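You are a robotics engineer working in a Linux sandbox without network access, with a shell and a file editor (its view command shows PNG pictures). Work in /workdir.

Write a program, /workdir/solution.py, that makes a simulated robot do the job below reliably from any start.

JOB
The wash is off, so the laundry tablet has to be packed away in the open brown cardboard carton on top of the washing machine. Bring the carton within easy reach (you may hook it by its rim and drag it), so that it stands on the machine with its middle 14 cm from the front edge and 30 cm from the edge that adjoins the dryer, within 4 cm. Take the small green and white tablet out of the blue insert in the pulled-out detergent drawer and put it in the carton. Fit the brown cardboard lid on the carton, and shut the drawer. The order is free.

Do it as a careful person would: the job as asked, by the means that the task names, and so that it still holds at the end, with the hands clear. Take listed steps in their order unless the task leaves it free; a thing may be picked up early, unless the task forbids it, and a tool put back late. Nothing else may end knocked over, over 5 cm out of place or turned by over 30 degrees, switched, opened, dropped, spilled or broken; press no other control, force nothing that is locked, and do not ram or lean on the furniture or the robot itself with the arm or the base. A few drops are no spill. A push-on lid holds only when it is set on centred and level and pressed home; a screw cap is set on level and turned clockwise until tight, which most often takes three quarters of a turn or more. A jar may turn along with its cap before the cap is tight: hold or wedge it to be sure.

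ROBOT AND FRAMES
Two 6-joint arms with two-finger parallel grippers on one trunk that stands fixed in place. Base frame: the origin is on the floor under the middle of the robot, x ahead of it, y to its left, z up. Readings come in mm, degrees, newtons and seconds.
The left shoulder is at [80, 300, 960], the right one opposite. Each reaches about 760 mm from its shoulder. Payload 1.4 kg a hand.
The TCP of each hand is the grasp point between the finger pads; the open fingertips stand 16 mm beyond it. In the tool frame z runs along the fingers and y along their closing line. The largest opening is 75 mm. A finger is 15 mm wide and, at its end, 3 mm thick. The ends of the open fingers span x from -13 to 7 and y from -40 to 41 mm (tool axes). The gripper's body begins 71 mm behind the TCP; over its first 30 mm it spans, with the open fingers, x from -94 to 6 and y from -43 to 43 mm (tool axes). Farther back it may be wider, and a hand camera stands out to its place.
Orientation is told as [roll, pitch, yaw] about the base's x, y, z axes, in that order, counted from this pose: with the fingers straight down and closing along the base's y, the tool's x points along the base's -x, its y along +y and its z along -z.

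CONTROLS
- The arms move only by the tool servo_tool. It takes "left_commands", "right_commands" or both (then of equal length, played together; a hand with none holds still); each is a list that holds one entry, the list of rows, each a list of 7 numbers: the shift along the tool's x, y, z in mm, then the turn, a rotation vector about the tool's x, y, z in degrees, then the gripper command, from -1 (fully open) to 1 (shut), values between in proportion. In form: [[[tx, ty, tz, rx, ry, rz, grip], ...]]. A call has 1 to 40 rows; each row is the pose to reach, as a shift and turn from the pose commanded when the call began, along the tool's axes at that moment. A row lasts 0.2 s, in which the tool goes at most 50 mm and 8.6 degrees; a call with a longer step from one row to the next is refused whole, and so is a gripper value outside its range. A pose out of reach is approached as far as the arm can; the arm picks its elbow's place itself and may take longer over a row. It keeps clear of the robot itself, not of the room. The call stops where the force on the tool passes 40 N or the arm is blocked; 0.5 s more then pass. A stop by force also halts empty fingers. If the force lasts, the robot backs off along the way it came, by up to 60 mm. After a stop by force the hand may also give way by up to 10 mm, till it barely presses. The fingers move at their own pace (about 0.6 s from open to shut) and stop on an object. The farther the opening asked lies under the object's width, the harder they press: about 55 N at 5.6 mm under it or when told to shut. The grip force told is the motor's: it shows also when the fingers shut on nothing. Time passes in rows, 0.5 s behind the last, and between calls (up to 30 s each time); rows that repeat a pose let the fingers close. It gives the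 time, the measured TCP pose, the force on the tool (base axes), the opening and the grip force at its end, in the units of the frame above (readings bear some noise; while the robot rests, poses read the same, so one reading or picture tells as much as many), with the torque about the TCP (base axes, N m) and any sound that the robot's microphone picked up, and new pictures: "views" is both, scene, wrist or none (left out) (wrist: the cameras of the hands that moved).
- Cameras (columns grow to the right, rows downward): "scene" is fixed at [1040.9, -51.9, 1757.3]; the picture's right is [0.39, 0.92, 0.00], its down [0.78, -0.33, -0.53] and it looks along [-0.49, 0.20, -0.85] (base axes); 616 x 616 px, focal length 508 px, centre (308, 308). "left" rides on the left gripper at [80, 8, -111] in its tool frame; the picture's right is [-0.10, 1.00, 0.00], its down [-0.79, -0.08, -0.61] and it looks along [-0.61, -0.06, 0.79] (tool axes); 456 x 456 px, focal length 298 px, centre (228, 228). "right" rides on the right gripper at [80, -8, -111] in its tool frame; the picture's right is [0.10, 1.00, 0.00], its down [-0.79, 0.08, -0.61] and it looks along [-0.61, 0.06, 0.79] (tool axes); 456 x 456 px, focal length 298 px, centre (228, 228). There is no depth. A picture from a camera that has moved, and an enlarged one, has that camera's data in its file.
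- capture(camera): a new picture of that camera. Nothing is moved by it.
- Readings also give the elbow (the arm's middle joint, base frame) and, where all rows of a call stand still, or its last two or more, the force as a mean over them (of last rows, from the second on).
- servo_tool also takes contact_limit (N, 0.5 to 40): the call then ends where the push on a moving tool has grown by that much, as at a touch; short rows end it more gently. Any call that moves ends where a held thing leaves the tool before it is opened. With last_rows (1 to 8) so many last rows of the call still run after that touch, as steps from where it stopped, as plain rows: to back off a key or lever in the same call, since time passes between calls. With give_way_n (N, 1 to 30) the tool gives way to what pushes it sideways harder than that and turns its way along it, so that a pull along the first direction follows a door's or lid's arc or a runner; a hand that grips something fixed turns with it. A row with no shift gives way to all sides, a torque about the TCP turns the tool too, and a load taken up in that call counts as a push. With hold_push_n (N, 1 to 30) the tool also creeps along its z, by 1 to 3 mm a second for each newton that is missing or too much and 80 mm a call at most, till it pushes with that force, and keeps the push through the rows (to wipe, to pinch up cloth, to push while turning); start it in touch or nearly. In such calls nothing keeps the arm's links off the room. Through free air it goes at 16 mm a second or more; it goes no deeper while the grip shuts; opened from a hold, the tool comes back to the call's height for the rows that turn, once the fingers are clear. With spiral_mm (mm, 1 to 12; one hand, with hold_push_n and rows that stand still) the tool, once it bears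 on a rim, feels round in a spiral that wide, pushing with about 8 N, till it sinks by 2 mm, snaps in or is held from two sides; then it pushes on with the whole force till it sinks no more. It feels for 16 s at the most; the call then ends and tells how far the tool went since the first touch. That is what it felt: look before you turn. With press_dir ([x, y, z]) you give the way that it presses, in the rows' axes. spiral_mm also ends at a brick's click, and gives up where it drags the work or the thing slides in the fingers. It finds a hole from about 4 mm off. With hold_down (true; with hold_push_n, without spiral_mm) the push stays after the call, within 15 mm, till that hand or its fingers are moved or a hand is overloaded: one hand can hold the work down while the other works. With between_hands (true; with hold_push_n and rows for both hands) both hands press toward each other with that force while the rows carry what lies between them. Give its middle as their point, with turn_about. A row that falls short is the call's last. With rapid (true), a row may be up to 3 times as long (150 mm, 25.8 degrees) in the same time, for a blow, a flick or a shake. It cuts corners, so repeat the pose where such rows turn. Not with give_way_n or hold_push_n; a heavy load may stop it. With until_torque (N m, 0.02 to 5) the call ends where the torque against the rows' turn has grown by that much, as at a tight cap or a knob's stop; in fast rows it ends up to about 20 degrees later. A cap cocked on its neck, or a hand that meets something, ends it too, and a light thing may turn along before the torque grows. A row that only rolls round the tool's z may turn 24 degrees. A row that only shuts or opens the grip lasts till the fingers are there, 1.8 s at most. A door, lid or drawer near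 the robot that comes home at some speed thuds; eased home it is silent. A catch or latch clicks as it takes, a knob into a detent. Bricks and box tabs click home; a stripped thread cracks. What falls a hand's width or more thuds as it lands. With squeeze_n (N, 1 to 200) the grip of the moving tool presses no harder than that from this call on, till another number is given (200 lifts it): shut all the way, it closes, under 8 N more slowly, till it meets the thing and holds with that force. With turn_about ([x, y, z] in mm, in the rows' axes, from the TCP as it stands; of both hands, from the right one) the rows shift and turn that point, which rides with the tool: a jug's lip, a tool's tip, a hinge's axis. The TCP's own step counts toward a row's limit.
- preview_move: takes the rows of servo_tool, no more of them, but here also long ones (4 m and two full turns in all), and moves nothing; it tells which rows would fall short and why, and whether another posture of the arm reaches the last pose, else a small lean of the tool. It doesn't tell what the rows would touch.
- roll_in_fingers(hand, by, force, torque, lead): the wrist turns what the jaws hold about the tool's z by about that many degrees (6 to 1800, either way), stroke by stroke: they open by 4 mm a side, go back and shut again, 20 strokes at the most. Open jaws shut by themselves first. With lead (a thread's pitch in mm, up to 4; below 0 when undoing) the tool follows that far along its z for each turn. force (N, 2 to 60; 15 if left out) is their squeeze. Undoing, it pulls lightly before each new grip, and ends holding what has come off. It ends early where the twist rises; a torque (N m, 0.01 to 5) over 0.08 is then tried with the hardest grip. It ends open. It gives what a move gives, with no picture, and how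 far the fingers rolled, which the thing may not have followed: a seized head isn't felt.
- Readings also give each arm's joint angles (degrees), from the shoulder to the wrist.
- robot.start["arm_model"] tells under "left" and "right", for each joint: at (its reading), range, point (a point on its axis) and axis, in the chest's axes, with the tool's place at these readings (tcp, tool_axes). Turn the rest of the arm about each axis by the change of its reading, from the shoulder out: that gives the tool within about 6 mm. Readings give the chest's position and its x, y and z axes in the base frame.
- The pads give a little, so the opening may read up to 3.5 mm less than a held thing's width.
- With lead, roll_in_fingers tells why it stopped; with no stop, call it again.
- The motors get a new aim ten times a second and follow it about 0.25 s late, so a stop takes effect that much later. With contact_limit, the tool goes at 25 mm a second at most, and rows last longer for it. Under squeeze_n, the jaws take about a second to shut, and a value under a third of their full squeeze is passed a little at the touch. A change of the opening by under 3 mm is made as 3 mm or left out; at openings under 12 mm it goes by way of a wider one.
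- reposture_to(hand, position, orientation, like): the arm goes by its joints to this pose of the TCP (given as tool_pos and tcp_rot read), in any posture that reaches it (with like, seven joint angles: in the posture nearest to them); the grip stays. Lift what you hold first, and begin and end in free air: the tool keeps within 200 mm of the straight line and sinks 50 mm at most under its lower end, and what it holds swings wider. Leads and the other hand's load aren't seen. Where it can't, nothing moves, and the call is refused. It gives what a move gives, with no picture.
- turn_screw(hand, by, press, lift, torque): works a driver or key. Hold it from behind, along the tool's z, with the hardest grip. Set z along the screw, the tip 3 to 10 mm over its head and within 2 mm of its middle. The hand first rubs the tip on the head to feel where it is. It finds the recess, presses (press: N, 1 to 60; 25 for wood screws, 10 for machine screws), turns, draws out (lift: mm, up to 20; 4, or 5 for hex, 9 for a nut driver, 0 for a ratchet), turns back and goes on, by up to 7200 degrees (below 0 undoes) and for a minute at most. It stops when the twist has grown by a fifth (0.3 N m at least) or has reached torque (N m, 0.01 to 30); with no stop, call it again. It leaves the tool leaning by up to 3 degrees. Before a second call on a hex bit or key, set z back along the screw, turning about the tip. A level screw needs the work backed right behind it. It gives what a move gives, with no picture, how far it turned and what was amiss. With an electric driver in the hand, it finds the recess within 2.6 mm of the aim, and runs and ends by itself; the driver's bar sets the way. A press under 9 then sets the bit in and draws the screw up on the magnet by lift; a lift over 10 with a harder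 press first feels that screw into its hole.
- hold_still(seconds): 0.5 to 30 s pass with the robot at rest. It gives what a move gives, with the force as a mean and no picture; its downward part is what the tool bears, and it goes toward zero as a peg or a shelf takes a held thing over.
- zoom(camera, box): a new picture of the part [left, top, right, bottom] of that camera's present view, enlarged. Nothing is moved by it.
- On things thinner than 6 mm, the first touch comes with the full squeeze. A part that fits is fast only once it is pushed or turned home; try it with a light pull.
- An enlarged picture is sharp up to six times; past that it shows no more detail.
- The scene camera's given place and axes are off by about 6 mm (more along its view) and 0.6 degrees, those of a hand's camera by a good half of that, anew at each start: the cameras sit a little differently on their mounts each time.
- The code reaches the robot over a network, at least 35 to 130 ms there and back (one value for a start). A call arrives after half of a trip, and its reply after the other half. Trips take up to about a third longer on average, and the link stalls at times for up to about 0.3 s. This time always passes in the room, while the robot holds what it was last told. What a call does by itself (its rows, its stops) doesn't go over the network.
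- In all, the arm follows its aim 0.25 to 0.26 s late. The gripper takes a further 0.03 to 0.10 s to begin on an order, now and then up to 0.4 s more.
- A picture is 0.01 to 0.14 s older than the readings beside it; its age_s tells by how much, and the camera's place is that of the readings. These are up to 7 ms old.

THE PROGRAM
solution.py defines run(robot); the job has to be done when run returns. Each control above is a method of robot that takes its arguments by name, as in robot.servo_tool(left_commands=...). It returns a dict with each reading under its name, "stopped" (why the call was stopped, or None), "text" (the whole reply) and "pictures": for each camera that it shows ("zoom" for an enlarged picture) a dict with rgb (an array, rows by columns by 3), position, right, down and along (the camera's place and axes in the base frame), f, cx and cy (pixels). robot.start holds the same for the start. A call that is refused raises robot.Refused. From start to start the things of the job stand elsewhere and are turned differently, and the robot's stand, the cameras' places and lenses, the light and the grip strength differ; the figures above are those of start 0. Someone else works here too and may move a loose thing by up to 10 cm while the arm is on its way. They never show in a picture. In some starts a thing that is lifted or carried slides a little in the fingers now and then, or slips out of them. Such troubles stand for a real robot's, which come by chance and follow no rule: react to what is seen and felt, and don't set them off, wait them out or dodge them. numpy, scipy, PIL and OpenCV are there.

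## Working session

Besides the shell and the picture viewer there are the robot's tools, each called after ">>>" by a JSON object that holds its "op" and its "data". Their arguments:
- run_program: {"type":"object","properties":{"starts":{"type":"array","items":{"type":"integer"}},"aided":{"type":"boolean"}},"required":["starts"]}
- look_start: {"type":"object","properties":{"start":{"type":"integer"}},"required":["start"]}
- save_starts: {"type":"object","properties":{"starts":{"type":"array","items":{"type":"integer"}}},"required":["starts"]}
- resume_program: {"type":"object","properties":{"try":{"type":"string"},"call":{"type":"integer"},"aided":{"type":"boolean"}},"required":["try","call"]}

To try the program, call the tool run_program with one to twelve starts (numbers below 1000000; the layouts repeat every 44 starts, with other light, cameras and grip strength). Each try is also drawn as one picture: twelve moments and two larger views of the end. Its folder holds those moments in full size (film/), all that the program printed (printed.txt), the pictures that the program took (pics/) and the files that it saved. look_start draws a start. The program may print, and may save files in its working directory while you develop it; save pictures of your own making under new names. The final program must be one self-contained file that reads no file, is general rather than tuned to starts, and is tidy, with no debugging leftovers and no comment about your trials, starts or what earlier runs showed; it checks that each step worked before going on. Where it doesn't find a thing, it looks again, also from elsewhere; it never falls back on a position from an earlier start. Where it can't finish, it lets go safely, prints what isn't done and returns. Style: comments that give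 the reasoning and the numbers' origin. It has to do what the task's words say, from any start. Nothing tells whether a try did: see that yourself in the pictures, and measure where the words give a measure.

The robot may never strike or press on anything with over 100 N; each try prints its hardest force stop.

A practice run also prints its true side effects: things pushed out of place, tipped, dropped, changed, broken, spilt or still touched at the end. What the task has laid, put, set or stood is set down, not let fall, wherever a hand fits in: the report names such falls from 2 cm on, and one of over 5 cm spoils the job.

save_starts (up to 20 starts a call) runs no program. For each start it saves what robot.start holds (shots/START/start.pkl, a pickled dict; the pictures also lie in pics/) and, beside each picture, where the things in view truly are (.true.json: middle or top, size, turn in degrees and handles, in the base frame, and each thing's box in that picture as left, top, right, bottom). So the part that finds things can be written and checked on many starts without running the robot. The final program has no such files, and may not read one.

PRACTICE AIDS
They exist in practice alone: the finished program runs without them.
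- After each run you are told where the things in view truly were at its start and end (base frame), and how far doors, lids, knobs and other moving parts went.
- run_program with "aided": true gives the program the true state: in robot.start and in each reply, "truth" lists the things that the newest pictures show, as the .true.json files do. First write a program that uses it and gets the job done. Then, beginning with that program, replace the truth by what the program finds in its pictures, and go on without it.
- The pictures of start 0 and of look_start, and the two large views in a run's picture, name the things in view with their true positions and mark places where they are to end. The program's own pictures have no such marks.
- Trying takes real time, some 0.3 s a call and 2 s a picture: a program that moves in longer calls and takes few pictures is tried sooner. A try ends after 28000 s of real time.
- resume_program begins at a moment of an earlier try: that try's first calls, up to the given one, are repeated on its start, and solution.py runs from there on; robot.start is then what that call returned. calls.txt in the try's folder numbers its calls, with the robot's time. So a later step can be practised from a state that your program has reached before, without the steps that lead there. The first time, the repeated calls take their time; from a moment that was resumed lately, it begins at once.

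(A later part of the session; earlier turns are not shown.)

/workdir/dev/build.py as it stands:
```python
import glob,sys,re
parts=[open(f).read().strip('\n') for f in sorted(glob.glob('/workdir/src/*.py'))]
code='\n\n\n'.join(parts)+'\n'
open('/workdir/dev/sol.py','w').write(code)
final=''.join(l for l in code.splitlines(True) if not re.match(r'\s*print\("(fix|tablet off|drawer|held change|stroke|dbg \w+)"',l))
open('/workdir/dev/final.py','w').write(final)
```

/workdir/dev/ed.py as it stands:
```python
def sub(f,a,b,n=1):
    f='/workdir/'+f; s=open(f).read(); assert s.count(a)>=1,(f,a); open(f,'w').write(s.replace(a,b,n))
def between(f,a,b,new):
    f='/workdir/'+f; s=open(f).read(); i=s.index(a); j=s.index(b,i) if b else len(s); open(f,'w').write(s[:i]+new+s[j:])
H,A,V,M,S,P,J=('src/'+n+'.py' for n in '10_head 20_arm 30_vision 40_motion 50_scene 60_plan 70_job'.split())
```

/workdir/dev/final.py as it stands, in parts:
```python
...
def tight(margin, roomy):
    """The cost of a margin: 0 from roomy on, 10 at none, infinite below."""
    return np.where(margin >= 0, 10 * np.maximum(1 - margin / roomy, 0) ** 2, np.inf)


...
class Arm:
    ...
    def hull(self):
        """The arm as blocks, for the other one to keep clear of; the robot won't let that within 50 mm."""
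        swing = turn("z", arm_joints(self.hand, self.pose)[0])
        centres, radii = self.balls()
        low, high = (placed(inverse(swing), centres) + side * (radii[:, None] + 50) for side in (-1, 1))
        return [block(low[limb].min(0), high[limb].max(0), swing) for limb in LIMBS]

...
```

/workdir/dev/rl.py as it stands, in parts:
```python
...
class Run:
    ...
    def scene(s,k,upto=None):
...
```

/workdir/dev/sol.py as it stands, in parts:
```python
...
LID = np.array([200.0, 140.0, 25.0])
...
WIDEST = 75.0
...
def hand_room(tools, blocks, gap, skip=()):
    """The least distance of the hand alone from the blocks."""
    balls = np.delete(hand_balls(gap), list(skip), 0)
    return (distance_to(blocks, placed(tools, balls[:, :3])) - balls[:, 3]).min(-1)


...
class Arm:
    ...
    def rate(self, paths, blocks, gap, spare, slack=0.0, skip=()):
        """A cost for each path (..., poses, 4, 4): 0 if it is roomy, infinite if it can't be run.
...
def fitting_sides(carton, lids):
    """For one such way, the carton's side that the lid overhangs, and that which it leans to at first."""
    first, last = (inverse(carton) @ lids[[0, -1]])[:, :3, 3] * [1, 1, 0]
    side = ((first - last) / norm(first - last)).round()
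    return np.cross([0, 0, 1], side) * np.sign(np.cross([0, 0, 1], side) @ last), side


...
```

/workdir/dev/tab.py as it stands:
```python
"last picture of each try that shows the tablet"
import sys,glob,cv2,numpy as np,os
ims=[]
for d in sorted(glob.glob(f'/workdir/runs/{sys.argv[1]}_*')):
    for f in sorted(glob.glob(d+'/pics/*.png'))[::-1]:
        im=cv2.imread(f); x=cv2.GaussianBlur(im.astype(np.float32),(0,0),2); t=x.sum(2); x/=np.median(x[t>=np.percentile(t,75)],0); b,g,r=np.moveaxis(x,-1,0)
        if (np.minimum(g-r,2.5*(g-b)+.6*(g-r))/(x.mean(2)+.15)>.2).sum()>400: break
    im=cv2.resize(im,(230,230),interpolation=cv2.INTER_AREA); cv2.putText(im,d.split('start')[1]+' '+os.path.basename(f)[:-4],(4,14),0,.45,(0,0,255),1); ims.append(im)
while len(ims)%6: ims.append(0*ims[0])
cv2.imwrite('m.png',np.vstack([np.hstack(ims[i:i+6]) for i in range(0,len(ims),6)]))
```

View /workdir/dev/m.png

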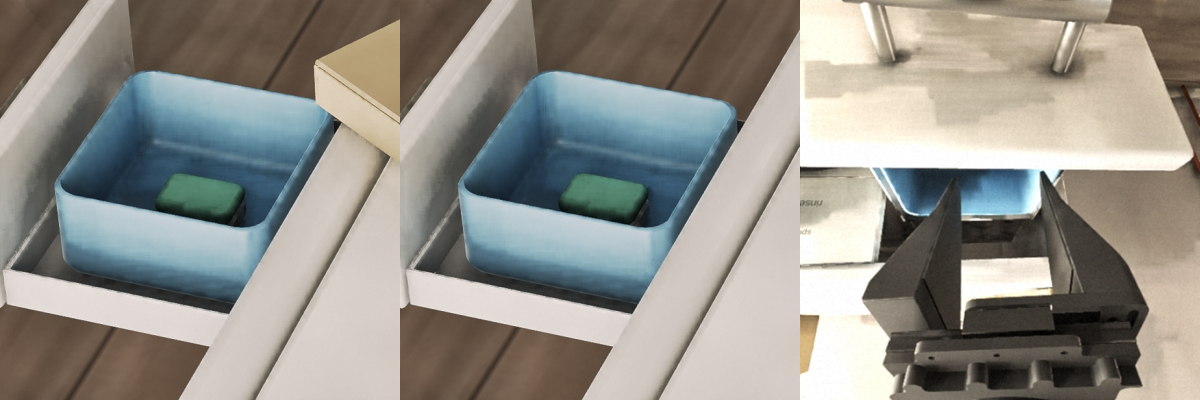

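```bash
cd /workdir/dev; grep -n "WITHDRAWAL" ../src/*.py; grep -n "def lay_lid" -A60 ../src/60_plan.py
```

```text
../src/60_plan.py:12:WITHDRAWAL = 50.0                           # of the open fingers from the laid lid: well over their bite
../src/60_plan.py:366:            leaving = moved(np.outer((0, 0.5, 1), WITHDRAWAL * lids[-1, :3, :3] @ out)) @ lids[-1] @ grasp
../src/70_job.py:498:        arm.glide(moved(WITHDRAWAL * lids[-1, :3, :3] @ out) @ arm.aim, pace=8)
360:    def lay_lid(self, arm, grasp, out, carton):
361-        """The lid's poses while it is laid on, so that it can be pushed home; None if there are none."""
362-        best, least = None, np.inf
363-        blocks = self.scene.blocks(arm, carton=False, lid=False)
364-        for tilt, way in itertools.product((18, 14, 10), range(4)):
365-            lids = carton @ lid_fittings(out, tilt)[way]
366-            leaving = moved(np.outer((0, 0.5, 1), WITHDRAWAL * lids[-1, :3, :3] @ out)) @ lids[-1] @ grasp
367-            cost = (arm.rate((lids @ grasp)[None], blocks, LID[2], 6)[0] - tilt
368-                    + tight(hand_room(leaving, blocks, WIDEST).min(), 15))
369-            if cost < least:
370-                end, side = fitting_sides(carton, lids)
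371-                after = carton @ moved(-18 * side - 8 * end)
372-                home, spare = (self.nudge(after, after @ askew(SKIRT * low, OVERHANG * low), low, OVERHANG).cost
373-                               for low in (end, side))
374-                cost += home + min(spare / 2, 8) + self.scene.off_goal(after) / 4
375-            if cost < least:
376-                best, least = lids, cost
377-        return best
378-
379-    def yielding_way(self, lid):
380-        """A way for the carton to the nearest place where it lets the lid pass to a pose."""
381-        scene = self.scene
382-        passage = scene.way(scene.lid, lid, LID, None)
383-        if passage is None:
384-            return None
385-        x, y = combinations(np.arange(100, 361, 20.0), np.arange(160, 461, 20.0))
386-        places = self.on_machine(x, y, TOP + CARTON[2] / 2, yaw_of(scene.carton))
387-        cost = (norm(places[:, :2, 3] - scene.carton[:2, 3]) / 10 + tight(scene.footing(places, CARTON) - 40, 10)
388-                + tight(footprint_gap(passage[:, None], LID, places, CARTON).min(0) - 20, 15))
389-        ways = (scene.way(scene.carton, places[i], CARTON, (scene.lid, LID)) for i in cheapest_few(cost, 25))
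390-        return next((way for way in ways if way is not None and np.isfinite(self.drag(way).cost)), None)
391-
392-    def lid_plans(self):
393-        """Where lid and carton should stand for one grasp to take the lid up and put it on.
394-
395-        Yields the pick, its grasp, the way out of that and the two places, the cheapest first; a place
396-        is None where the thing can stay.  Places yet to be reached get wider margins, since they are
397-        reached only roughly.
398-        """
399-        scene = self.scene
400-        grasps, outs, _ = self.lid_grasps
401-        x, y = np.hstack([combinations(np.arange(-50, 151, 20.0), np.arange(124, 185, 10.0)),
402-                          combinations(np.arange(-77, -20, 10.0), np.arange(190, 460, 30.0))])
403-        lids = self.on_machine(x, y, TOP + LID[2] / 2, yaw_of(scene.lid))
404-        # A slide of a few mm would be lost in the arm's softness.
405-        worthwhile = (scene.footing(lids, LID) >= 23) & (norm(lids[:, :2, 3] - scene.lid[:2, 3]) > 15)
406-        lids = np.concatenate([[scene.lid], lids[worthwhile]])
407-        lid_cost = 20 + norm(lids[:, :2, 3] - scene.lid[:2, 3]) / 60 + tight(scene.footing(lids, LID) - 21, 20)
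408-        lid_cost += [25 * (scene.way(scene.lid, lid, LID, (scene.carton, CARTON)) is None) for lid in lids]
409-        lid_cost[0] = tight(scene.footing(scene.lid, LID) - 4, 1)
410-        # Failing all places at the stage, the lid is put on elsewhere and the shut carton moved.
411-        stage = scene.stage
412-        ring = [(0, 0), *itertools.product((10, 28, 56, 90, 130), range(0, 360, 60))]
413-        spot, twist = combinations(range(len(ring)), np.arange(-90, 90, 15.0))
414-        radius, way = np.array(ring)[spot].T
415-        spots = (moved(stage) @ turn("z", yaw_of(scene.machine) + way) @ shift(radius, 0, CARTON[2] / 2))[:, :3, 3]
416-        cartons = np.concatenate([[scene.carton], standing(*spots.T, yaw_of(scene.carton) + twist)])
417-        off = scene.off_stage(cartons)
418-        carton_cost = (np.append(0, 20 + np.abs(twist) / 8) + off / 4 + 45 * (off > NEAR_STAGE)
419-                       + np.maximum(scene.beyond_goal(cartons), 0) + tight(scene.footing(cartons, CARTON) - 40, 10))
420-        apart = footprint_gap(lids[:, None], LID, cartons, CARTON) - 12
```

```bash
cd /workdir/dev; grep -n "def tight" -A14 ../src/*.py; wc -l ../src/*.py final.py; cat var.py
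```

```text
../src/40_motion.py:3:def tight(margin, roomy):
../src/40_motion.py-4-    """The cost of a margin: 0 from roomy on, 10 at none, infinite below."""
../src/40_motion.py-5-    return np.where(margin >= 0, 10 * np.maximum(1 - margin / roomy, 0) ** 2, np.inf)
../src/40_motion.py-6-
../src/40_motion.py-7-
../src/40_motion.py-8-class Link:
../src/40_motion.py-9-    """The robot, and its latest readings."""
../src/40_motion.py-10-
../src/40_motion.py-11-    def __init__(self, robot):
../src/40_motion.py-12-        self.robot, self.readings = robot, robot.start
../src/40_motion.py-13-
../src/40_motion.py-14-    def call(self, name, **arguments):
../src/40_motion.py-15-        try:
../src/40_motion.py-16-            reply = getattr(self.robot, name)(**arguments)
../src/40_motion.py-17-        except self.robot.Refused as refusal:
   160 ../src/10_head.py
   148 ../src/20_arm.py
   397 ../src/30_vision.py
   218 ../src/40_motion.py
   493 ../src/50_scene.py
   440 ../src/60_plan.py
   594 ../src/70_job.py
  2452 final.py
  4902 total
"var.py NAME 'old=>new' ... : plansim on a variant of sol.py"
import sys,os,subprocess,shutil,re
name=sys.argv[1]; d='/tmp/var_'+name; os.makedirs(d,exist_ok=True)
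s=open('/workdir/dev/sol.py').read()
for x in sys.argv[2:]:
    a,b=x.split('=>'); assert a in s,a; s=s.replace(a,b)
open(d+'/sol.py','w').write(s)
ps=[subprocess.Popen([sys.executable,'-c',f"import sys; sys.path[:0]=['{d}','/workdir/dev']; import sol, plansim\nfor i in range({k},44,2): plansim.sim(i)"],stdout=open(f'{d}/p{k}.txt','w'),cwd=d,env=dict(os.environ,OMP_NUM_THREADS='1')) for k in (0,1)]
[p.wait() for p in ps]
r={}
for k in (0,1):
    for l in open(f'{d}/p{k}.txt'):
        m=re.search(r'LID (\w) c(\d+)',l)
        if l[0].isdigit(): r[int(l.split()[0])]=(int(m.group(2)) if m else 999,l.count('|'))
print(name,'steps',sum(v[1] for v in r.values()),'median',sorted(v[0] for v in r.values())[22],' '.join(f"{i}:{r[i][0]}" for i in sorted(r) if r[i][0]>35))

q={}
for k in (0,1):
    for l in open(f'{d}/p{k}.txt'):
        m=re.search(r'LK (-?\d+) (-?\d+)',l); n=re.search(r'DK (-?\d+)',l)
        if m: q[int(l.split()[0])]=(int(m.group(1)),int(m.group(2)),int(n.group(1)) if n else 99)
print(' links pick/lay/drawer',' '.join(f"{i}:{q[i][0]}/{q[i][1]}/{q[i][2]}" for i in sorted(q) if min(q[i])<30))
```

```bash
cd /workdir/dev; python3 build.py; export OMP_NUM_THREADS=1; python3 var.py base; python3 var.py h3 'WIDEST).min(), 15))=>WIDEST).min(), 3))'
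```

```text
base steps 258 median 11 6:82 21:44 27:131 29:85 34:39
 links pick/lay/drawer 6:168/15/123 20:181/23/134 21:89/26/124 23:165/13/134 25:89/27/131 27:95/21/124 35:71/23/119 36:191/28/123 38:85/26/119 40:138/21/122
h3 steps 258 median 11 6:82 21:44 27:131 29:85 34:39
 links pick/lay/drawer 6:168/15/123 20:181/23/134 21:89/26/124 23:165/13/134 25:89/18/131 27:95/21/124 35:71/23/119 36:191/28/123 38:85/26/119 40:138/21/122
```

```bash
cd /workdir/dev; export OMP_NUM_THREADS=1; python3 var.py none '+ tight(hand_room(leaving, blocks, WIDEST).min(), 15))=>+ 0)'; grep -h "^23 " /tmp/var_none/p1.txt /tmp/var_base/p1.txt /tmp/var_h3/p1.txt; grep -n "def hand_room" -A22 ../src/*.py; grep -n "def blocks" -A32 ../src/50_scene.py
```

```text
none steps 258 median 11 6:82 21:44 27:131 29:85 34:39
 links pick/lay/drawer 6:168/15/123 20:181/23/134 21:89/26/124 23:165/19/134 25:89/18/131 27:95/21/124 35:71/23/119 36:191/28/123 38:85/26/119 40:138/21/122
23 10s carton(308,484,-88) lid(-17,416,45) M[404.  42.] | drag 11 (165,239,-88) l c4 dip27 q[7, -10, 5] | pick w40+20 l c9 dip88 q[48, 1, -34] put l c3 dip58 q[30, 0, 0] | drawer DK 134 r c3 dip20 q[-44, 36, -15] v0.93 | drag 11 (200,240,87) l c2 dip51 q[29, 7, -8] | slide 11 (-30,164,45) l c3 dip78 q[52, -4, 17] | drag 11 (170,247,-35) l c2 dip51 q[34, -9, 12] | LID r c23 dip12 q[-52, 52, 74] off 14 G[84. 68.] LK 165 19 fit6 N0/inf/1/22
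23 9s carton(308,484,-88) lid(-17,416,45) M[404.  42.] | drag 11 (165,239,-88) l c4 dip27 q[7, -10, 5] | pick w40+20 l c9 dip88 q[48, 1, -34] put l c3 dip58 q[30, 0, 0] | drawer DK 134 r c3 dip20 q[-44, 36, -15] v0.93 | drag 11 (200,240,87) l c2 dip51 q[29, 7, -8] | slide 11 (-30,164,45) l c3 dip78 q[52, -4, 17] | drag 11 (170,247,-35) l c2 dip51 q[34, -9, 12] | LID r c23 dip12 q[-52, 52, 74] off 14 G[84. 68.] LK 165 13 fit11 N0/inf/1/22
23 9s carton(308,484,-88) lid(-17,416,45) M[404.  42.] | drag 11 (165,239,-88) l c4 dip27 q[7, -10, 5] | pick w40+20 l c9 dip88 q[48, 1, -34] put l c3 dip58 q[30, 0, 0] | drawer DK 134 r c3 dip20 q[-44, 36, -15] v0.93 | drag 11 (200,240,87) l c2 dip51 q[29, 7, -8] | slide 11 (-30,164,45) l c3 dip78 q[52, -4, 17] | drag 11 (170,247,-35) l c2 dip51 q[34, -9, 12] | LID r c23 dip12 q[-52, 52, 74] off 14 G[84. 68.] LK 165 13 fit11 N0/inf/1/22
../src/20_arm.py:135:def hand_room(tools, blocks, gap, skip=()):
../src/20_arm.py-136-    """The least distance of the hand alone from the blocks."""
../src/20_arm.py-137-    balls = np.delete(hand_balls(gap), list(skip), 0)
../src/20_arm.py-138-    return (distance_to(blocks, placed(tools, balls[:, :3])) - balls[:, 3]).min(-1)
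../src/20_arm.py-139-
../src/20_arm.py-140-
../src/20_arm.py-141-def footprint_gap(pose_a, size_a, pose_b, size_b):
../src/20_arm.py-142-    """The widest gap along any side's normal between two upright boxes, negative if they overlap."""
../src/20_arm.py-143-    gaps = []
../src/20_arm.py-144-    for one, size, other, other_size in ((pose_a, size_a, pose_b, size_b), (pose_b, size_b, pose_a, size_a)):
../src/20_arm.py-145-        seen = inverse(one) @ other
../src/20_arm.py-146-        reach = np.abs(seen[..., :2, :3]) @ (other_size / 2)
../src/20_arm.py-147-        gaps.append((np.abs(seen[..., :2, 3]) - reach - size[:2] / 2).max(-1))
../src/20_arm.py-148-    return np.maximum(*gaps)
471:    def blocks(self, arm, carton=True, lid=True, drawer=True):
472-        """All that an arm has to keep clear of."""
473-        other = next(a for a in self.arms.values() if a is not arm)
474-        base, shoulder = arm_base(arm.hand), arm_base(other.hand)
475-        found = [self.body,
476-                 block((RIGHT, FRONT - 25, 0), (RIGHT + 620, BACK, TOP), self.machine),     # dryer
477-                 block((100, FRONT - 30, 0), (RIGHT, FRONT, 803), self.machine),            # dial, keys, door
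478-                 # With the fingertips truly in place, the wrist may still be 20 mm from where it is read.
479-                 block((-2000, WALL - 20, 0), (2000, WALL + 500, 2500), self.machine),
480-                 block(BEAM[0] - 12, BEAM[1] + 12),         # the robot itself keeps this far from it
481-                 block((-75, -30, 850), (-15, 30, 2000)),
482-                 block(base - [35, 35, 100], base + [35, 35, 20]),
483-                 block(shoulder - [60, 60, 100], shoulder + [80, 60, 110]),
484-                 *other.hull()]
485-        if self.soap is not None:
486-            found.append((self.soap[0], self.soap[1] + [16, 16, 30]))       # the least touch would shift it
487-        if drawer:
488-            found += self.drawer_blocks(self.drawer_out)
489-        if carton and self.carton is not None:
490-            found += hollow(self.carton, CARTON, CARD)
491-        if lid and self.lid is not None:
492-            found.append((self.lid, LID))
493-        return found
```

```bash
cd /workdir/dev; export OMP_NUM_THREADS=1; mkdir -p /tmp/v23; python3 - <<'E'
s=open('sol.py').read()
a="            if cost < least:\n                end, side = fitting_sides(carton, lids)"
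assert a in s
s=s.replace(a,"            print('LAY',tilt,way,round(float(arm.rate((lids @ grasp)[None], blocks, LID[2], 6)[0]),1),[(i,round(float(hand_room(leaving,[b],WIDEST).min()),1)) for i,b in enumerate(blocks) if hand_room(leaving,[b],WIDEST).min()<15])\n"+a)
open('/tmp/v23/sol.py','w').write(s)
E
cd /tmp/v23; python3 -c "import sys; sys.path[:0]=['/tmp/v23','/workdir/dev']; import sol, plansim; plansim.sim(23)" | tail -14; sed -n 470,505p /workdir/src/70_job.py
```

```text
LAY 10 3 10.9 [(0, 12.4)]
LAY 18 0 inf [(0, 1.6), (1, 13.4), (11, -20.6)]
LAY 18 1 inf [(0, 1.6), (1, 14.2), (11, 2.9)]
LAY 18 2 5.6 [(0, 1.6)]
LAY 18 3 inf [(0, 2.6)]
LAY 14 0 inf [(0, 8.0), (11, -16.4)]
LAY 14 1 inf [(0, 8.0), (11, 3.6)]
LAY 14 2 2.9 [(0, 8.0)]
LAY 14 3 inf [(0, 8.0)]
LAY 10 0 inf [(0, 12.4), (11, -12.7)]
LAY 10 1 inf [(0, 12.4), (11, 5.1)]
LAY 10 2 1.2 [(0, 12.4)]
LAY 10 3 10.9 [(0, 12.4)]
23 9s carton(308,484,-88) lid(-17,416,45) M[404.  42.] | drag 11 (165,239,-88) l c4 dip27 q[7, -10, 5] | pick w40+20 l c9 dip88 q[48, 1, -34] put l c3 dip58 q[30, 0, 0] | drawer DK 134 r c3 dip20 q[-44, 36, -15] v0.93 | drag 11 (200,240,87) l c2 dip51 q[29, 7, -8] | slide 11 (-30,164,45) l c3 dip78 q[52, -4, 17] | drag 11 (170,247,-35) l c2 dip51 q[34, -9, 12] | LID r c23 dip12 q[-52, 52, 74] off 14 G[84. 68.] LK 165 13 fit11 N0/inf/1/22
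                    if norm(arm.force) > DRAWER_PUSH or ("heard" in reply and short < 20):
                        break
                    # The soft arm swerves under the push, so half of that is taken out at each step.
                    swerve = step_between(arm.pose, home)
                    swerve[:3] -= (swerve[:3] @ inward) * inward
                    step = np.interp(norm(arm.force), (12, 28), (6, 2))
                    reply = arm.glide(moved(step * inward) @ nudged(arm.aim, swerve / 2), pace=4)
            short = (home[:3, 3] - arm.pose[:3, 3]) @ inward
            print("drawer", short.round(1), arm.force.round(1))
            arm.glide(moved(-max(short + 10, 0) * inward) @ at_home)
            # The readings may be 15 mm off, and after a stop the hand gives way by 10.
            scene.drawer_out = 0 if short < 28 else short

    def put_lid_on(self, pick, grasp, out):
        arm, scene = pick.arm, self.scene
        self.pressed = False
        look, *poses = self.approach(pick, LID_GAP, "lid")
        arm.reach(look)
        gripped = self.take(arm, poses, LID[2], LID_SQUEEZE, lambda: scene.blocks(arm, lid=False),
                            across=-scene.lid[:3, :3] @ (out * LID), check=lambda: scene.grasp_error(grasp))
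        lid = scene.measure_held(pick.poses[2] @ inverse(gripped) @ arm.pose, inverse(grasp),
                                 others=[(scene.carton, CARTON)])
        lids, held = self.hold_lid_over_carton(arm, grasp, out, inverse(arm.pose) @ lid)
        self.lay_lid(arm, lids, held)
        if not scene.carton_under(lids[-1]):
            raise Setback("the carton has been moved from under the lid")
        arm.grip(WIDEST)
        scene.lid, arm.trail = lids[-1], []
        arm.glide(moved(WITHDRAWAL * lids[-1, :3, :3] @ out) @ arm.aim, pace=8)
        self.end_errand()

    def lay_lid(self, arm, lids, held):
        """The camera tells heights least well, so the rim's is taken from where the far skirt meets it."""
        carton = self.scene.carton
        end, side = fitting_sides(carton, lids)
        spot = placed(carton, [(side - end + [0, 0, 1]) * CARTON / 2 + OVERHANG * end])
```

```bash
cd /workdir/dev; grep -n "def distance_to" -A12 ../src/*.py; grep -n "soap" ../src/*.py
```

```text
../src/20_arm.py:124:def distance_to(blocks, points):
../src/20_arm.py-125-    """Distance of points (..., n, 3) from the nearest block, negative inside."""
../src/20_arm.py-126-    flat = np.ascontiguousarray(np.insert(np.float32(points).reshape(-1, 3), 3, 1, 1).T)
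../src/20_arm.py-127-    nearest = np.full(flat.shape[1], np.inf, np.float32)
../src/20_arm.py-128-    for pose, size in blocks:
../src/20_arm.py-129-        over = np.abs(np.float32(inverse(pose)[:3]) @ flat) - np.float32(size[:, None] / 2)
../src/20_arm.py-130-        distance = np.sqrt((np.maximum(over, 0) ** 2).sum(0)) + np.minimum(over.max(0), 0)
../src/20_arm.py-131-        nearest = np.minimum(nearest, distance)
../src/20_arm.py-132-    return nearest.reshape(points.shape[:-1])
../src/20_arm.py-133-
../src/20_arm.py-134-
../src/20_arm.py-135-def hand_room(tools, blocks, gap, skip=()):
../src/20_arm.py-136-    """The least distance of the hand alone from the blocks."""
../src/10_head.py:3:The scene camera finds the machine, the carton, the lid, the soap and the tablet by fitting
../src/50_scene.py:32:        self.machine = self.carton = self.lid = self.soap = self.insert = self.tablet = None
../src/50_scene.py:125:    def sight_soap(self):
../src/50_scene.py:126:        """Notes the soap, to keep clear of it; out of sight, it stays where it was seen."""
../src/50_scene.py:131:                self.soap = standing(x, y, TOP + SOAP[2] / 2, yaw), np.array([length, width, SOAP[2]])
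../src/50_scene.py:137:        self.sight_soap()
../src/50_scene.py:431:                        for box, spare in ((other, 10), (self.soap, 18), (tablet, 35)) if box is not None]
../src/50_scene.py:485:        if self.soap is not None:
../src/50_scene.py:486:            found.append((self.soap[0], self.soap[1] + [16, 16, 30]))       # the least touch would shift it
../src/60_plan.py:233:        things = [(scene.carton, CARTON), (scene.lid, LID)] + [scene.soap] * (scene.soap is not None)
../src/70_job.py:197:            scene.sight_soap()
```

```bash
cd /workdir/dev; export OMP_NUM_THREADS=1; cat > e1.py <<'E'
from ed import *
sub(S,'''        if self.soap is not None:
            found.append((self.soap[0], self.soap[1] + [16, 16, 30]))       # the least touch would shift it
        if drawer:''','''        if drawer:''')
sub(S,'''                 *other.hull()]
''','''                 *other.hull(), *self.soap_blocks()]
''')
sub(S,'''    def blocks(self, arm, carton=True''','''    def soap_blocks(self):
        """The soap with a margin around it, since the least touch would shift it."""
        return [] if self.soap is None else [(self.soap[0], self.soap[1] + [16, 16, 30])]

    def blocks(self, arm, carton=True''')
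sub(P,'''tight(hand_room(leaving, blocks, WIDEST).min(), 15))''','''tight(hand_room(leaving, self.scene.soap_blocks(), WIDEST).min(), 15))''')
E
python3 e1.py; python3 build.py; python3 var.py base; awk 'length>120' final.py; python3 unused.py; grep -n "print(" final.py
```

```text
base steps 258 median 11 6:82 21:44 27:131 29:85 34:39
 links pick/lay/drawer 6:168/15/123 20:181/23/134 21:89/26/124 23:165/19/134 25:89/18/131 27:95/21/124 35:71/23/119 36:191/28/123 38:85/26/119 40:138/21/122
2436:                print("Setback:", setback)
2450:        print("Not done: " + "; ".join(missing) if missing else "Done.")
```

```bash
cd /workdir/dev; cp final.py ../solution.py; cp final.py final_075.py; python3 -c "import ast;ast.parse(open('../solution.py').read())"
```

```text
(no output)
```

>>> {"op": "run_program", "data": {"starts": [577,586,587,593,599,601,559,560,561,562,563,564]}}

```text
start 577: the program ran to its end; ended at 324 s after 243 calls; force stops 1, the hardest at 40 N; side effects: none; picture: runs/075_start577/film.png
truly, at the start (base frame, mm): keepsake box middle [740.0, -496.0, 898.0], turned -141.0 degrees; washing machine top top [686.0, -318.0, 850.0], turned 135.0 degrees; laundry tablet middle [593.0, 38.0, 754.0], turned 135.0 degrees; keepsake box lid middle [874.0, -246.0, 862.0], turned 175.0 degrees; washing machine detergent drawer middle [575.0, 56.0, 763.0], slid to 170.0 (shut 0.0, open 170.0); tumble dryer programme dial middle [170.0, -464.0, 779.0], turned to 0.0 degrees (shut 0.0, open 210.0); laundry soap bar middle [493.0, -436.0, 864.0], turned 135.0 degrees; washing machine power key middle [350.0, -325.0, 775.0], slid to -0.0 (shut 0.0, open 2.0); detergent insert middle [593.0, 38.0, 766.0], turned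 -135.0 degrees; washing machine start key middle [389.0, -286.0, 775.0], slid to -0.0 (shut 0.0, open 2.0); tumble dryer cord middle [569.0, -769.0, 781.0]; tumble dryer door middle [74.0, -550.0, 510.0], turned to 0.0 degrees (shut 0.0, open 125.0); tumble dryer plug middle [583.0, -781.0, 1080.0], turned -135.0 degrees; washing machine cord middle [648.0, -703.0, 777.0]
truly, at the end (base frame, mm): keepsake box middle [624.0, -269.0, 898.0], turned -169.0 degrees; keepsake box lid middle [623.0, -270.0, 936.0], turned -169.0 degrees; washing machine detergent drawer middle [695.0, -64.0, 763.0], slid to 0.0 (shut 0.0, open 170.0); laundry soap bar middle [493.0, -436.0, 864.0], turned 135.0 degrees
truly, parts that move: washing machine detergent drawer slides from 0 (shut) to 170 (open) mm: 170 at the start, -0 to 170 on the way, 0 at the end; tumble dryer programme dial turns from 0 (shut) to 210 (open) degrees: 0 at the start, 0 to 0 on the way, 0 at the end; washing machine power key slides from 0 (shut) to 2 (open) mm: -0 at the start, -0 to -0 on the way, -0 at the end; washing machine start key slides from 0 (shut) to 2 (open) mm: -0 at the start, -0 to -0 on the way, -0 at the end; tumble dryer door turns from 0 (shut) to 125 (open) degrees: 0 at the start, 0 to 0 on the way, 0 at the end; washing machine programme dial turns from 0 (shut) to 300 (open) degrees: 0 at the start, 0 to 0 on the way, 0 at the end; washing machine drum turns from 0 (shut) to 360 (open) degrees: 0 at the start, 0 to 0 on the way, 0 at the end; washing machine door turns from 0 (shut) to 125 (open) degrees: 0 at the start, 0 to 0 on the way, 0 at the end
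Setback: the finger has slipped on the lid
Done.

start 586: the program ran to its end; ended at 251 s after 179 calls; force stops 0; side effects: none; picture: runs/075_start586/film.png
truly, at the start (base frame, mm): keepsake box middle [615.0, -346.0, 898.0], turned -158.0 degrees; washing machine top top [686.0, -318.0, 850.0], turned 135.0 degrees; laundry tablet middle [593.0, 38.0, 754.0], turned 135.0 degrees; keepsake box lid middle [741.0, -141.0, 862.0], turned 161.0 degrees; washing machine detergent drawer middle [575.0, 56.0, 763.0], slid to 170.0 (shut 0.0, open 170.0); laundry soap bar middle [400.0, -343.0, 864.0], turned 135.0 degrees; washing machine power key middle [350.0, -325.0, 775.0], slid to -0.0 (shut 0.0, open 2.0); washing machine start key middle [389.0, -286.0, 775.0], slid to -0.0 (shut 0.0, open 2.0); detergent insert middle [593.0, 38.0, 766.0], turned -135.0 degrees
truly, at the end (base frame, mm): keepsake box middle [630.0, -270.0, 898.0], turned -170.0 degrees; keepsake box lid middle [630.0, -270.0, 936.0], turned -170.0 degrees; washing machine detergent drawer middle [695.0, -64.0, 763.0], slid to -0.0 (shut 0.0, open 170.0)
truly, parts that move: washing machine detergent drawer slides from 0 (shut) to 170 (open) mm: 170 at the start, -0 to 170 on the way, -0 at the end; washing machine power key slides from 0 (shut) to 2 (open) mm: -0 at the start, -0 to -0 on the way, -0 at the end; washing machine start key slides from 0 (shut) to 2 (open) mm: -0 at the start, -0 to -0 on the way, -0 at the end; washing machine programme dial turns from 0 (shut) to 300 (open) degrees: 0 at the start, 0 to 0 on the way, 0 at the end; washing machine door turns from 0 (shut) to 125 (open) degrees: 0 at the start, 0 to 0 on the way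, 0 at the end
Done.

start 587: the program ran to its end; ended at 914 s after 671 calls; force stops 0; side effects: none; picture: runs/075_start587/film.png
truly, at the start (base frame, mm): keepsake box middle [588.0, -461.0, 898.0], turned 132.0 degrees; washing machine top top [686.0, -318.0, 850.0], turned 135.0 degrees; laundry tablet middle [593.0, 38.0, 754.0], turned 135.0 degrees; keepsake box lid middle [718.0, -112.0, 862.0], turned 103.0 degrees; washing machine detergent drawer middle [575.0, 56.0, 763.0], slid to 170.0 (shut 0.0, open 170.0); tumble dryer programme dial middle [170.0, -464.0, 779.0], turned to 0.0 degrees (shut 0.0, open 210.0); laundry soap bar middle [403.0, -346.0, 864.0], turned 135.0 degrees; washing machine power key middle [350.0, -325.0, 775.0], slid to -0.0 (shut 0.0, open 2.0); detergent insert middle [593.0, 38.0, 766.0], turned -135.0 degrees; washing machine start key middle [389.0, -286.0, 775.0], slid to -0.0 (shut 0.0, open 2.0); tumble dryer cord middle [569.0, -769.0, 781.0]; tumble dryer door middle [74.0, -550.0, 510.0], turned to 0.0 degrees (shut 0.0, open 125.0); tumble dryer plug middle [583.0, -781.0, 1080.0], turned -135.0 degrees; washing machine cord middle [648.0, -703.0, 777.0]
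truly, at the end (base frame, mm): keepsake box middle [638.0, -255.0, 898.0], turned 114.0 degrees; keepsake box lid middle [637.0, -254.0, 936.0], turned 113.0 degrees; washing machine detergent drawer middle [695.0, -64.0, 763.0], slid to 0.1 (shut 0.0, open 170.0); laundry soap bar middle [403.0, -346.0, 864.0], turned 135.0 degrees
truly, parts that move: washing machine detergent drawer slides from 0 (shut) to 170 (open) mm: 170 at the start, -0 to 170 on the way, 0.1 at the end; tumble dryer programme dial turns from 0 (shut) to 210 (open) degrees: 0 at the start, 0 to 0 on the way, 0 at the end; washing machine power key slides from 0 (shut) to 2 (open) mm: -0 at the start, -0 to -0 on the way, -0 at the end; washing machine start key slides from 0 (shut) to 2 (open) mm: -0 at the start, -0 to -0 on the way, -0 at the end; tumble dryer door turns from 0 (shut) to 125 (open) degrees: 0 at the start, 0 to 0 on the way, 0 at the end; washing machine programme dial turns from 0 (shut) to 300 (open) degrees: 0 at the start, 0 to 0 on the way, 0 at the end; washing machine door turns from 0 (shut) to 125 (open) degrees: 0 at the start, 0 to 0 on the way, 0 at the end; washing machine drum turns from 0 (shut) to 360 (open) degrees: 0 at the start, 0 to 0 on the way, 0 at the end
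Done.

start 593: the program ran to its end; ended at 357 s after 283 calls; force stops 0; side effects: none; picture: runs/075_start593/film.png
truly, at the start (base frame, mm): keepsake box middle [389.0, 895.0, 898.0], turned 133.0 degrees; washing machine top top [375.0, 672.0, 850.0], turned -45.0 degrees; laundry tablet middle [468.0, 315.0, 754.0], turned -45.0 degrees; keepsake box lid middle [281.0, 613.0, 862.0], turned -15.0 degrees; washing machine detergent drawer middle [486.0, 297.0, 763.0], slid to 170.0 (shut 0.0, open 170.0); detergent insert middle [468.0, 315.0, 766.0], turned 45.0 degrees; washing machine programme dial middle [540.0, 496.0, 779.0], turned to 0.0 degrees (shut 0.0, open 300.0); washing machine door middle [549.0, 494.0, 510.0], turned to 0.0 degrees (shut 0.0, open 125.0); washing machine start key middle [672.0, 640.0, 775.0], slid to -0.0 (shut 0.0, open 2.0)
truly, at the end (base frame, mm): keepsake box middle [425.0, 611.0, 898.0], turned -164.0 degrees; keepsake box lid middle [424.0, 609.0, 936.0], turned 16.0 degrees; washing machine detergent drawer middle [366.0, 418.0, 763.0], slid to -0.0 (shut 0.0, open 170.0)
truly, parts that move: washing machine detergent drawer slides from 0 (shut) to 170 (open) mm: 170 at the start, -0 to 170 on the way, -0 at the end; washing machine programme dial turns from 0 (shut) to 300 (open) degrees: 0 at the start, 0 to 0 on the way, 0 at the end; washing machine door turns from 0 (shut) to 125 (open) degrees: 0 at the start, 0 to 0 on the way, 0 at the end; washing machine start key slides from 0 (shut) to 2 (open) mm: -0 at the start, -0 to -0 on the way, -0 at the end; washing machine power key slides from 0 (shut) to 2 (open) mm: -0 at the start, -0 to -0 on the way, -0 at the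 end; tumble dryer programme dial turns from 0 (shut) to 210 (open) degrees: 0 at the start, 0 to 0 on the way, 0 at the end
Setback: the lid has been moved
Done.

start 599: the program ran to its end; ended at 295 s after 224 calls; force stops 0; side effects: none; picture: runs/075_start599/film.png
truly, at the start (base frame, mm): keepsake box middle [317.0, 736.0, 898.0], turned 117.0 degrees; washing machine top top [375.0, 672.0, 850.0], turned -45.0 degrees; laundry tablet middle [468.0, 315.0, 754.0], turned -45.0 degrees; keepsake box lid middle [214.0, 539.0, 862.0], turned -54.0 degrees; washing machine detergent drawer middle [486.0, 297.0, 763.0], slid to 170.0 (shut 0.0, open 170.0)
truly, at the end (base frame, mm): keepsake box middle [429.0, 612.0, 898.0], turned 161.0 degrees; keepsake box lid middle [427.0, 611.0, 936.0], turned -19.0 degrees; washing machine detergent drawer middle [366.0, 418.0, 763.0], slid to -0.0 (shut 0.0, open 170.0)
truly, parts that move: washing machine detergent drawer slides from 0 (shut) to 170 (open) mm: 170 at the start, -0 to 170 on the way, -0 at the end; washing machine programme dial turns from 0 (shut) to 300 (open) degrees: 0 at the start, 0 to 0 on the way, 0 at the end; washing machine door turns from 0 (shut) to 125 (open) degrees: 0 at the start, 0 to 0 on the way, 0 at the end; washing machine start key slides from 0 (shut) to 2 (open) mm: -0 at the start, -0 to -0 on the way, -0 at the end; washing machine power key slides from 0 (shut) to 2 (open) mm: -0 at the start, -0 to -0 on the way, -0 at the end; tumble dryer programme dial turns from 0 (shut) to 210 (open) degrees: 0 at the start, 0 to 0 on the way, 0 at the end
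Done.

start 601: the program ran to its end; ended at 319 s after 247 calls; force stops 0; side effects: none; picture: runs/075_start601/film.png
truly, at the start (base frame, mm): keepsake box middle [316.0, 824.0, 898.0], turned -67.0 degrees; washing machine top top [375.0, 672.0, 850.0], turned -45.0 degrees; laundry tablet middle [468.0, 315.0, 754.0], turned -45.0 degrees; keepsake box lid middle [183.0, 644.0, 862.0], turned 148.0 degrees; washing machine detergent drawer middle [486.0, 297.0, 763.0], slid to 170.0 (shut 0.0, open 170.0); detergent insert middle [468.0, 315.0, 766.0], turned 45.0 degrees; washing machine programme dial middle [540.0, 496.0, 779.0], turned to 0.0 degrees (shut 0.0, open 300.0); washing machine door middle [549.0, 494.0, 510.0], turned to 0.0 degrees (shut 0.0, open 125.0); washing machine start key middle [672.0, 640.0, 775.0], slid to -0.0 (shut 0.0, open 2.0)
truly, at the end (base frame, mm): keepsake box middle [425.0, 611.0, 898.0], turned 12.0 degrees; keepsake box lid middle [423.0, 613.0, 936.0], turned -168.0 degrees; washing machine detergent drawer middle [366.0, 418.0, 763.0], slid to -0.0 (shut 0.0, open 170.0)
truly, parts that move: washing machine detergent drawer slides from 0 (shut) to 170 (open) mm: 170 at the start, -0 to 170 on the way, -0 at the end; washing machine programme dial turns from 0 (shut) to 300 (open) degrees: 0 at the start, 0 to 0 on the way, 0 at the end; washing machine door turns from 0 (shut) to 125 (open) degrees: 0 at the start, 0 to 0 on the way, 0 at the end; washing machine start key slides from 0 (shut) to 2 (open) mm: -0 at the start, -0 to -0 on the way, -0 at the end; washing machine power key slides from 0 (shut) to 2 (open) mm: -0 at the start, -0 to -0 on the way, -0 at the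 end; tumble dryer programme dial turns from 0 (shut) to 210 (open) degrees: 0 at the start, 0 to 0 on the way, 0 at the end
Setback: something holds the hand back
Done.

start 559: the program ran to its end; ended at 265 s after 205 calls; force stops 0; side effects: none; picture: runs/075_start559/film.png
truly, at the start (base frame, mm): keepsake box middle [671.0, 347.0, 898.0], turned -3.0 degrees; laundry tablet middle [454.0, -8.0, 754.0], turned -90.0 degrees; keepsake box lid middle [435.0, 365.0, 862.0], turned -162.0 degrees; washing machine detergent drawer middle [454.0, -33.0, 763.0], slid to 170.0 (shut 0.0, open 170.0); detergent insert middle [454.0, -8.0, 766.0], turned 0.0 degrees; washing machine programme dial middle [632.0, 69.0, 779.0], turned to 0.0 degrees (shut 0.0, open 300.0)
truly, at the end (base frame, mm): keepsake box middle [637.0, 241.0, 898.0], turned -1.0 degrees; washing machine top top [640.0, 310.0, 850.0], turned -90.0 degrees; keepsake box lid middle [637.0, 242.0, 936.0], turned 179.0 degrees; washing machine detergent drawer middle [454.0, 137.0, 763.0], slid to -0.0 (shut 0.0, open 170.0)
truly, parts that move: washing machine detergent drawer slides from 0 (shut) to 170 (open) mm: 170 at the start, -0 to 170 on the way, -0 at the end; washing machine programme dial turns from 0 (shut) to 300 (open) degrees: 0 at the start, 0 to 0 on the way, 0 at the end; washing machine door turns from 0 (shut) to 125 (open) degrees: 0 at the start, 0 to 0 on the way, 0 at the end; washing machine start key slides from 0 (shut) to 2 (open) mm: -0 at the start, -0 to -0 on the way, -0 at the end; washing machine power key slides from 0 (shut) to 2 (open) mm: -0 at the start, -0 to -0 on the way, -0 at the end
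Done.

start 560: the program ran to its end; ended at 245 s after 179 calls; force stops 0; side effects: none; picture: runs/075_start560/film.png
truly, at the start (base frame, mm): keepsake box middle [681.0, 357.0, 898.0], turned 37.0 degrees; washing machine top top [640.0, 210.0, 850.0], turned -90.0 degrees; laundry tablet middle [454.0, -108.0, 754.0], turned -90.0 degrees; keepsake box lid middle [445.0, 108.0, 862.0], turned 46.0 degrees; washing machine detergent drawer middle [454.0, -133.0, 763.0], slid to 170.0 (shut 0.0, open 170.0); detergent insert middle [454.0, -108.0, 766.0], turned 0.0 degrees; washing machine programme dial middle [632.0, -31.0, 779.0], turned to 0.0 degrees (shut 0.0, open 300.0)
truly, at the end (base frame, mm): keepsake box middle [640.0, 124.0, 898.0], turned 37.0 degrees; keepsake box lid middle [641.0, 124.0, 936.0], turned 37.0 degrees; washing machine detergent drawer middle [454.0, 37.0, 763.0], slid to -0.0 (shut 0.0, open 170.0)
truly, parts that move: washing machine detergent drawer slides from 0 (shut) to 170 (open) mm: 170 at the start, -0 to 170 on the way, -0 at the end; washing machine programme dial turns from 0 (shut) to 300 (open) degrees: 0 at the start, 0 to 0 on the way, 0 at the end; washing machine door turns from 0 (shut) to 125 (open) degrees: 0 at the start, 0 to 0 on the way, 0 at the end; washing machine start key slides from 0 (shut) to 2 (open) mm: -0 at the start, -0 to -0 on the way, -0 at the end; washing machine power key slides from 0 (shut) to 2 (open) mm: -0 at the start, -0 to -0 on the way, -0 at the end
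Done.

start 561: the program ran to its end; ended at 343 s after 262 calls; force stops 0; side effects: none; picture: runs/075_start561/film.png
truly, at the start (base frame, mm): keepsake box middle [676.0, 278.0, 898.0], turned 102.0 degrees; laundry tablet middle [404.0, -58.0, 754.0], turned -90.0 degrees; keepsake box lid middle [479.0, 400.0, 862.0], turned -101.0 degrees; washing machine detergent drawer middle [404.0, -83.0, 763.0], slid to 170.0 (shut 0.0, open 170.0); detergent insert middle [404.0, -58.0, 766.0], turned 0.0 degrees; washing machine programme dial middle [582.0, 19.0, 779.0], turned to 0.0 degrees (shut 0.0, open 300.0)
truly, at the end (base frame, mm): keepsake box middle [595.0, 188.0, 898.0], turned 84.0 degrees; keepsake box lid middle [596.0, 190.0, 936.0], turned -96.0 degrees; washing machine detergent drawer middle [404.0, 87.0, 763.0], slid to -0.0 (shut 0.0, open 170.0)
truly, parts that move: washing machine detergent drawer slides from 0 (shut) to 170 (open) mm: 170 at the start, -0 to 170 on the way, -0 at the end; washing machine programme dial turns from 0 (shut) to 300 (open) degrees: 0 at the start, 0 to 0 on the way, 0 at the end; washing machine start key slides from 0 (shut) to 2 (open) mm: -0 at the start, -0 to -0 on the way, -0 at the end; washing machine power key slides from 0 (shut) to 2 (open) mm: -0 at the start, -0 to -0 on the way, -0 at the end; washing machine door turns from 0 (shut) to 125 (open) degrees: 0 at the start, 0 to 0 on the way, 0 at the end
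Setback: the lid has been moved
Done.

start 562: the program ran to its end; ended at 245 s after 172 calls; force stops 0; side effects: none; picture: runs/075_start562/film.png
truly, at the start (base frame, mm): keepsake box middle [661.0, 484.0, 898.0], turned 152.0 degrees; washing machine top top [590.0, 360.0, 850.0], turned -90.0 degrees; laundry tablet middle [404.0, 42.0, 754.0], turned -90.0 degrees; keepsake box lid middle [376.0, 467.0, 862.0], turned 175.0 degrees; washing machine detergent drawer middle [404.0, 17.0, 763.0], slid to 170.0 (shut 0.0, open 170.0); detergent insert middle [404.0, 42.0, 766.0], turned 0.0 degrees; laundry soap bar middle [751.0, 260.0, 864.0], turned -90.0 degrees
truly, at the end (base frame, mm): keepsake box middle [591.0, 265.0, 898.0], turned 122.0 degrees; washing machine top top [590.0, 360.0, 850.0], turned -90.0 degrees; keepsake box lid middle [592.0, 265.0, 936.0], turned 122.0 degrees; washing machine detergent drawer middle [404.0, 186.0, 763.0], slid to 0.3 (shut 0.0, open 170.0)
truly, parts that move: washing machine detergent drawer slides from 0 (shut) to 170 (open) mm: 170 at the start, 0 to 170 on the way, 0.3 at the end; washing machine power key slides from 0 (shut) to 2 (open) mm: -0 at the start, -0 to -0 on the way, -0 at the end; washing machine programme dial turns from 0 (shut) to 300 (open) degrees: 0 at the start, 0 to 0 on the way, 0 at the end; washing machine door turns from 0 (shut) to 125 (open) degrees: 0 at the start, 0 to 0 on the way, 0 at the end
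Done.

start 563: the program ran to its end; ended at 230 s after 184 calls; force stops 0; side effects: none; picture: runs/075_start563/film.png
truly, at the start (base frame, mm): keepsake box middle [696.0, 227.0, 898.0], turned 102.0 degrees; washing machine top top [640.0, 210.0, 850.0], turned -90.0 degrees; laundry tablet middle [454.0, -108.0, 754.0], turned -90.0 degrees; keepsake box lid middle [455.0, 358.0, 862.0], turned -24.0 degrees; washing machine detergent drawer middle [454.0, -133.0, 763.0], slid to 170.0 (shut 0.0, open 170.0); detergent insert middle [454.0, -108.0, 766.0], turned 0.0 degrees; washing machine programme dial middle [632.0, -31.0, 779.0], turned to 0.0 degrees (shut 0.0, open 300.0)
truly, at the end (base frame, mm): keepsake box middle [625.0, 141.0, 898.0], turned 100.0 degrees; keepsake box lid middle [625.0, 142.0, 936.0], turned -80.0 degrees; washing machine detergent drawer middle [454.0, 37.0, 763.0], slid to -0.0 (shut 0.0, open 170.0)
truly, parts that move: washing machine detergent drawer slides from 0 (shut) to 170 (open) mm: 170 at the start, -0 to 170 on the way, -0 at the end; washing machine programme dial turns from 0 (shut) to 300 (open) degrees: 0 at the start, 0 to 0 on the way, 0 at the end; washing machine start key slides from 0 (shut) to 2 (open) mm: -0 at the start, -0 to -0 on the way, -0 at the end; washing machine power key slides from 0 (shut) to 2 (open) mm: -0 at the start, -0 to -0 on the way, -0 at the end; washing machine door turns from 0 (shut) to 125 (open) degrees: 0 at the start, 0 to 0 on the way, 0 at the end
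Done.

start 564: the program ran to its end; ended at 313 s after 232 calls; force stops 0; side effects: none; picture: runs/075_start564/film.png
truly, at the start (base frame, mm): keepsake box middle [767.0, 321.0, 898.0], turned -149.0 degrees; washing machine top top [590.0, 260.0, 850.0], turned -90.0 degrees; laundry tablet middle [404.0, -58.0, 754.0], turned -90.0 degrees; keepsake box lid middle [430.0, 269.0, 862.0], turned 47.0 degrees; washing machine detergent drawer middle [404.0, -83.0, 763.0], slid to 170.0 (shut 0.0, open 170.0); detergent insert middle [404.0, -58.0, 766.0], turned 0.0 degrees; washing machine programme dial middle [582.0, 19.0, 779.0], turned to 0.0 degrees (shut 0.0, open 300.0)
truly, at the end (base frame, mm): keepsake box middle [570.0, 168.0, 898.0], turned 151.0 degrees; washing machine top top [590.0, 260.0, 850.0], turned -90.0 degrees; keepsake box lid middle [571.0, 166.0, 936.0], turned -29.0 degrees; washing machine detergent drawer middle [404.0, 87.0, 763.0], slid to -0.0 (shut 0.0, open 170.0)
truly, parts that move: washing machine detergent drawer slides from 0 (shut) to 170 (open) mm: 170 at the start, -0 to 170 on the way, -0 at the end; washing machine programme dial turns from 0 (shut) to 300 (open) degrees: 0 at the start, 0 to 0 on the way, 0 at the end; washing machine door turns from 0 (shut) to 125 (open) degrees: 0 at the start, 0 to 0 on the way, 0 at the end
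Done.
```

```bash
cd /workdir/dev; python3 tab.py 075 | tail -3; ls ../runs/075_start587; wc -l ../runs/075_start587/calls.txt; cut -c1-110 ../runs/075_start587/calls.txt | awk '{print $0}' | sed -n 1,12p
```

```text
calls.txt
film
film.png
pics
printed.txt
solution.py
671 ../runs/075_start587/calls.txt
1 0.1 s capture
2 1.5 s servo_tool
3 1.6 s capture
4 3.0 s servo_tool
5 3.1 s capture
6 7.8 s servo_tool
7 10.8 s servo_tool
8 10.9 s capture
9 13.0 s capture
10 13.5 s zoom
11 13.6 s zoom
12 13.8 s zoom
```

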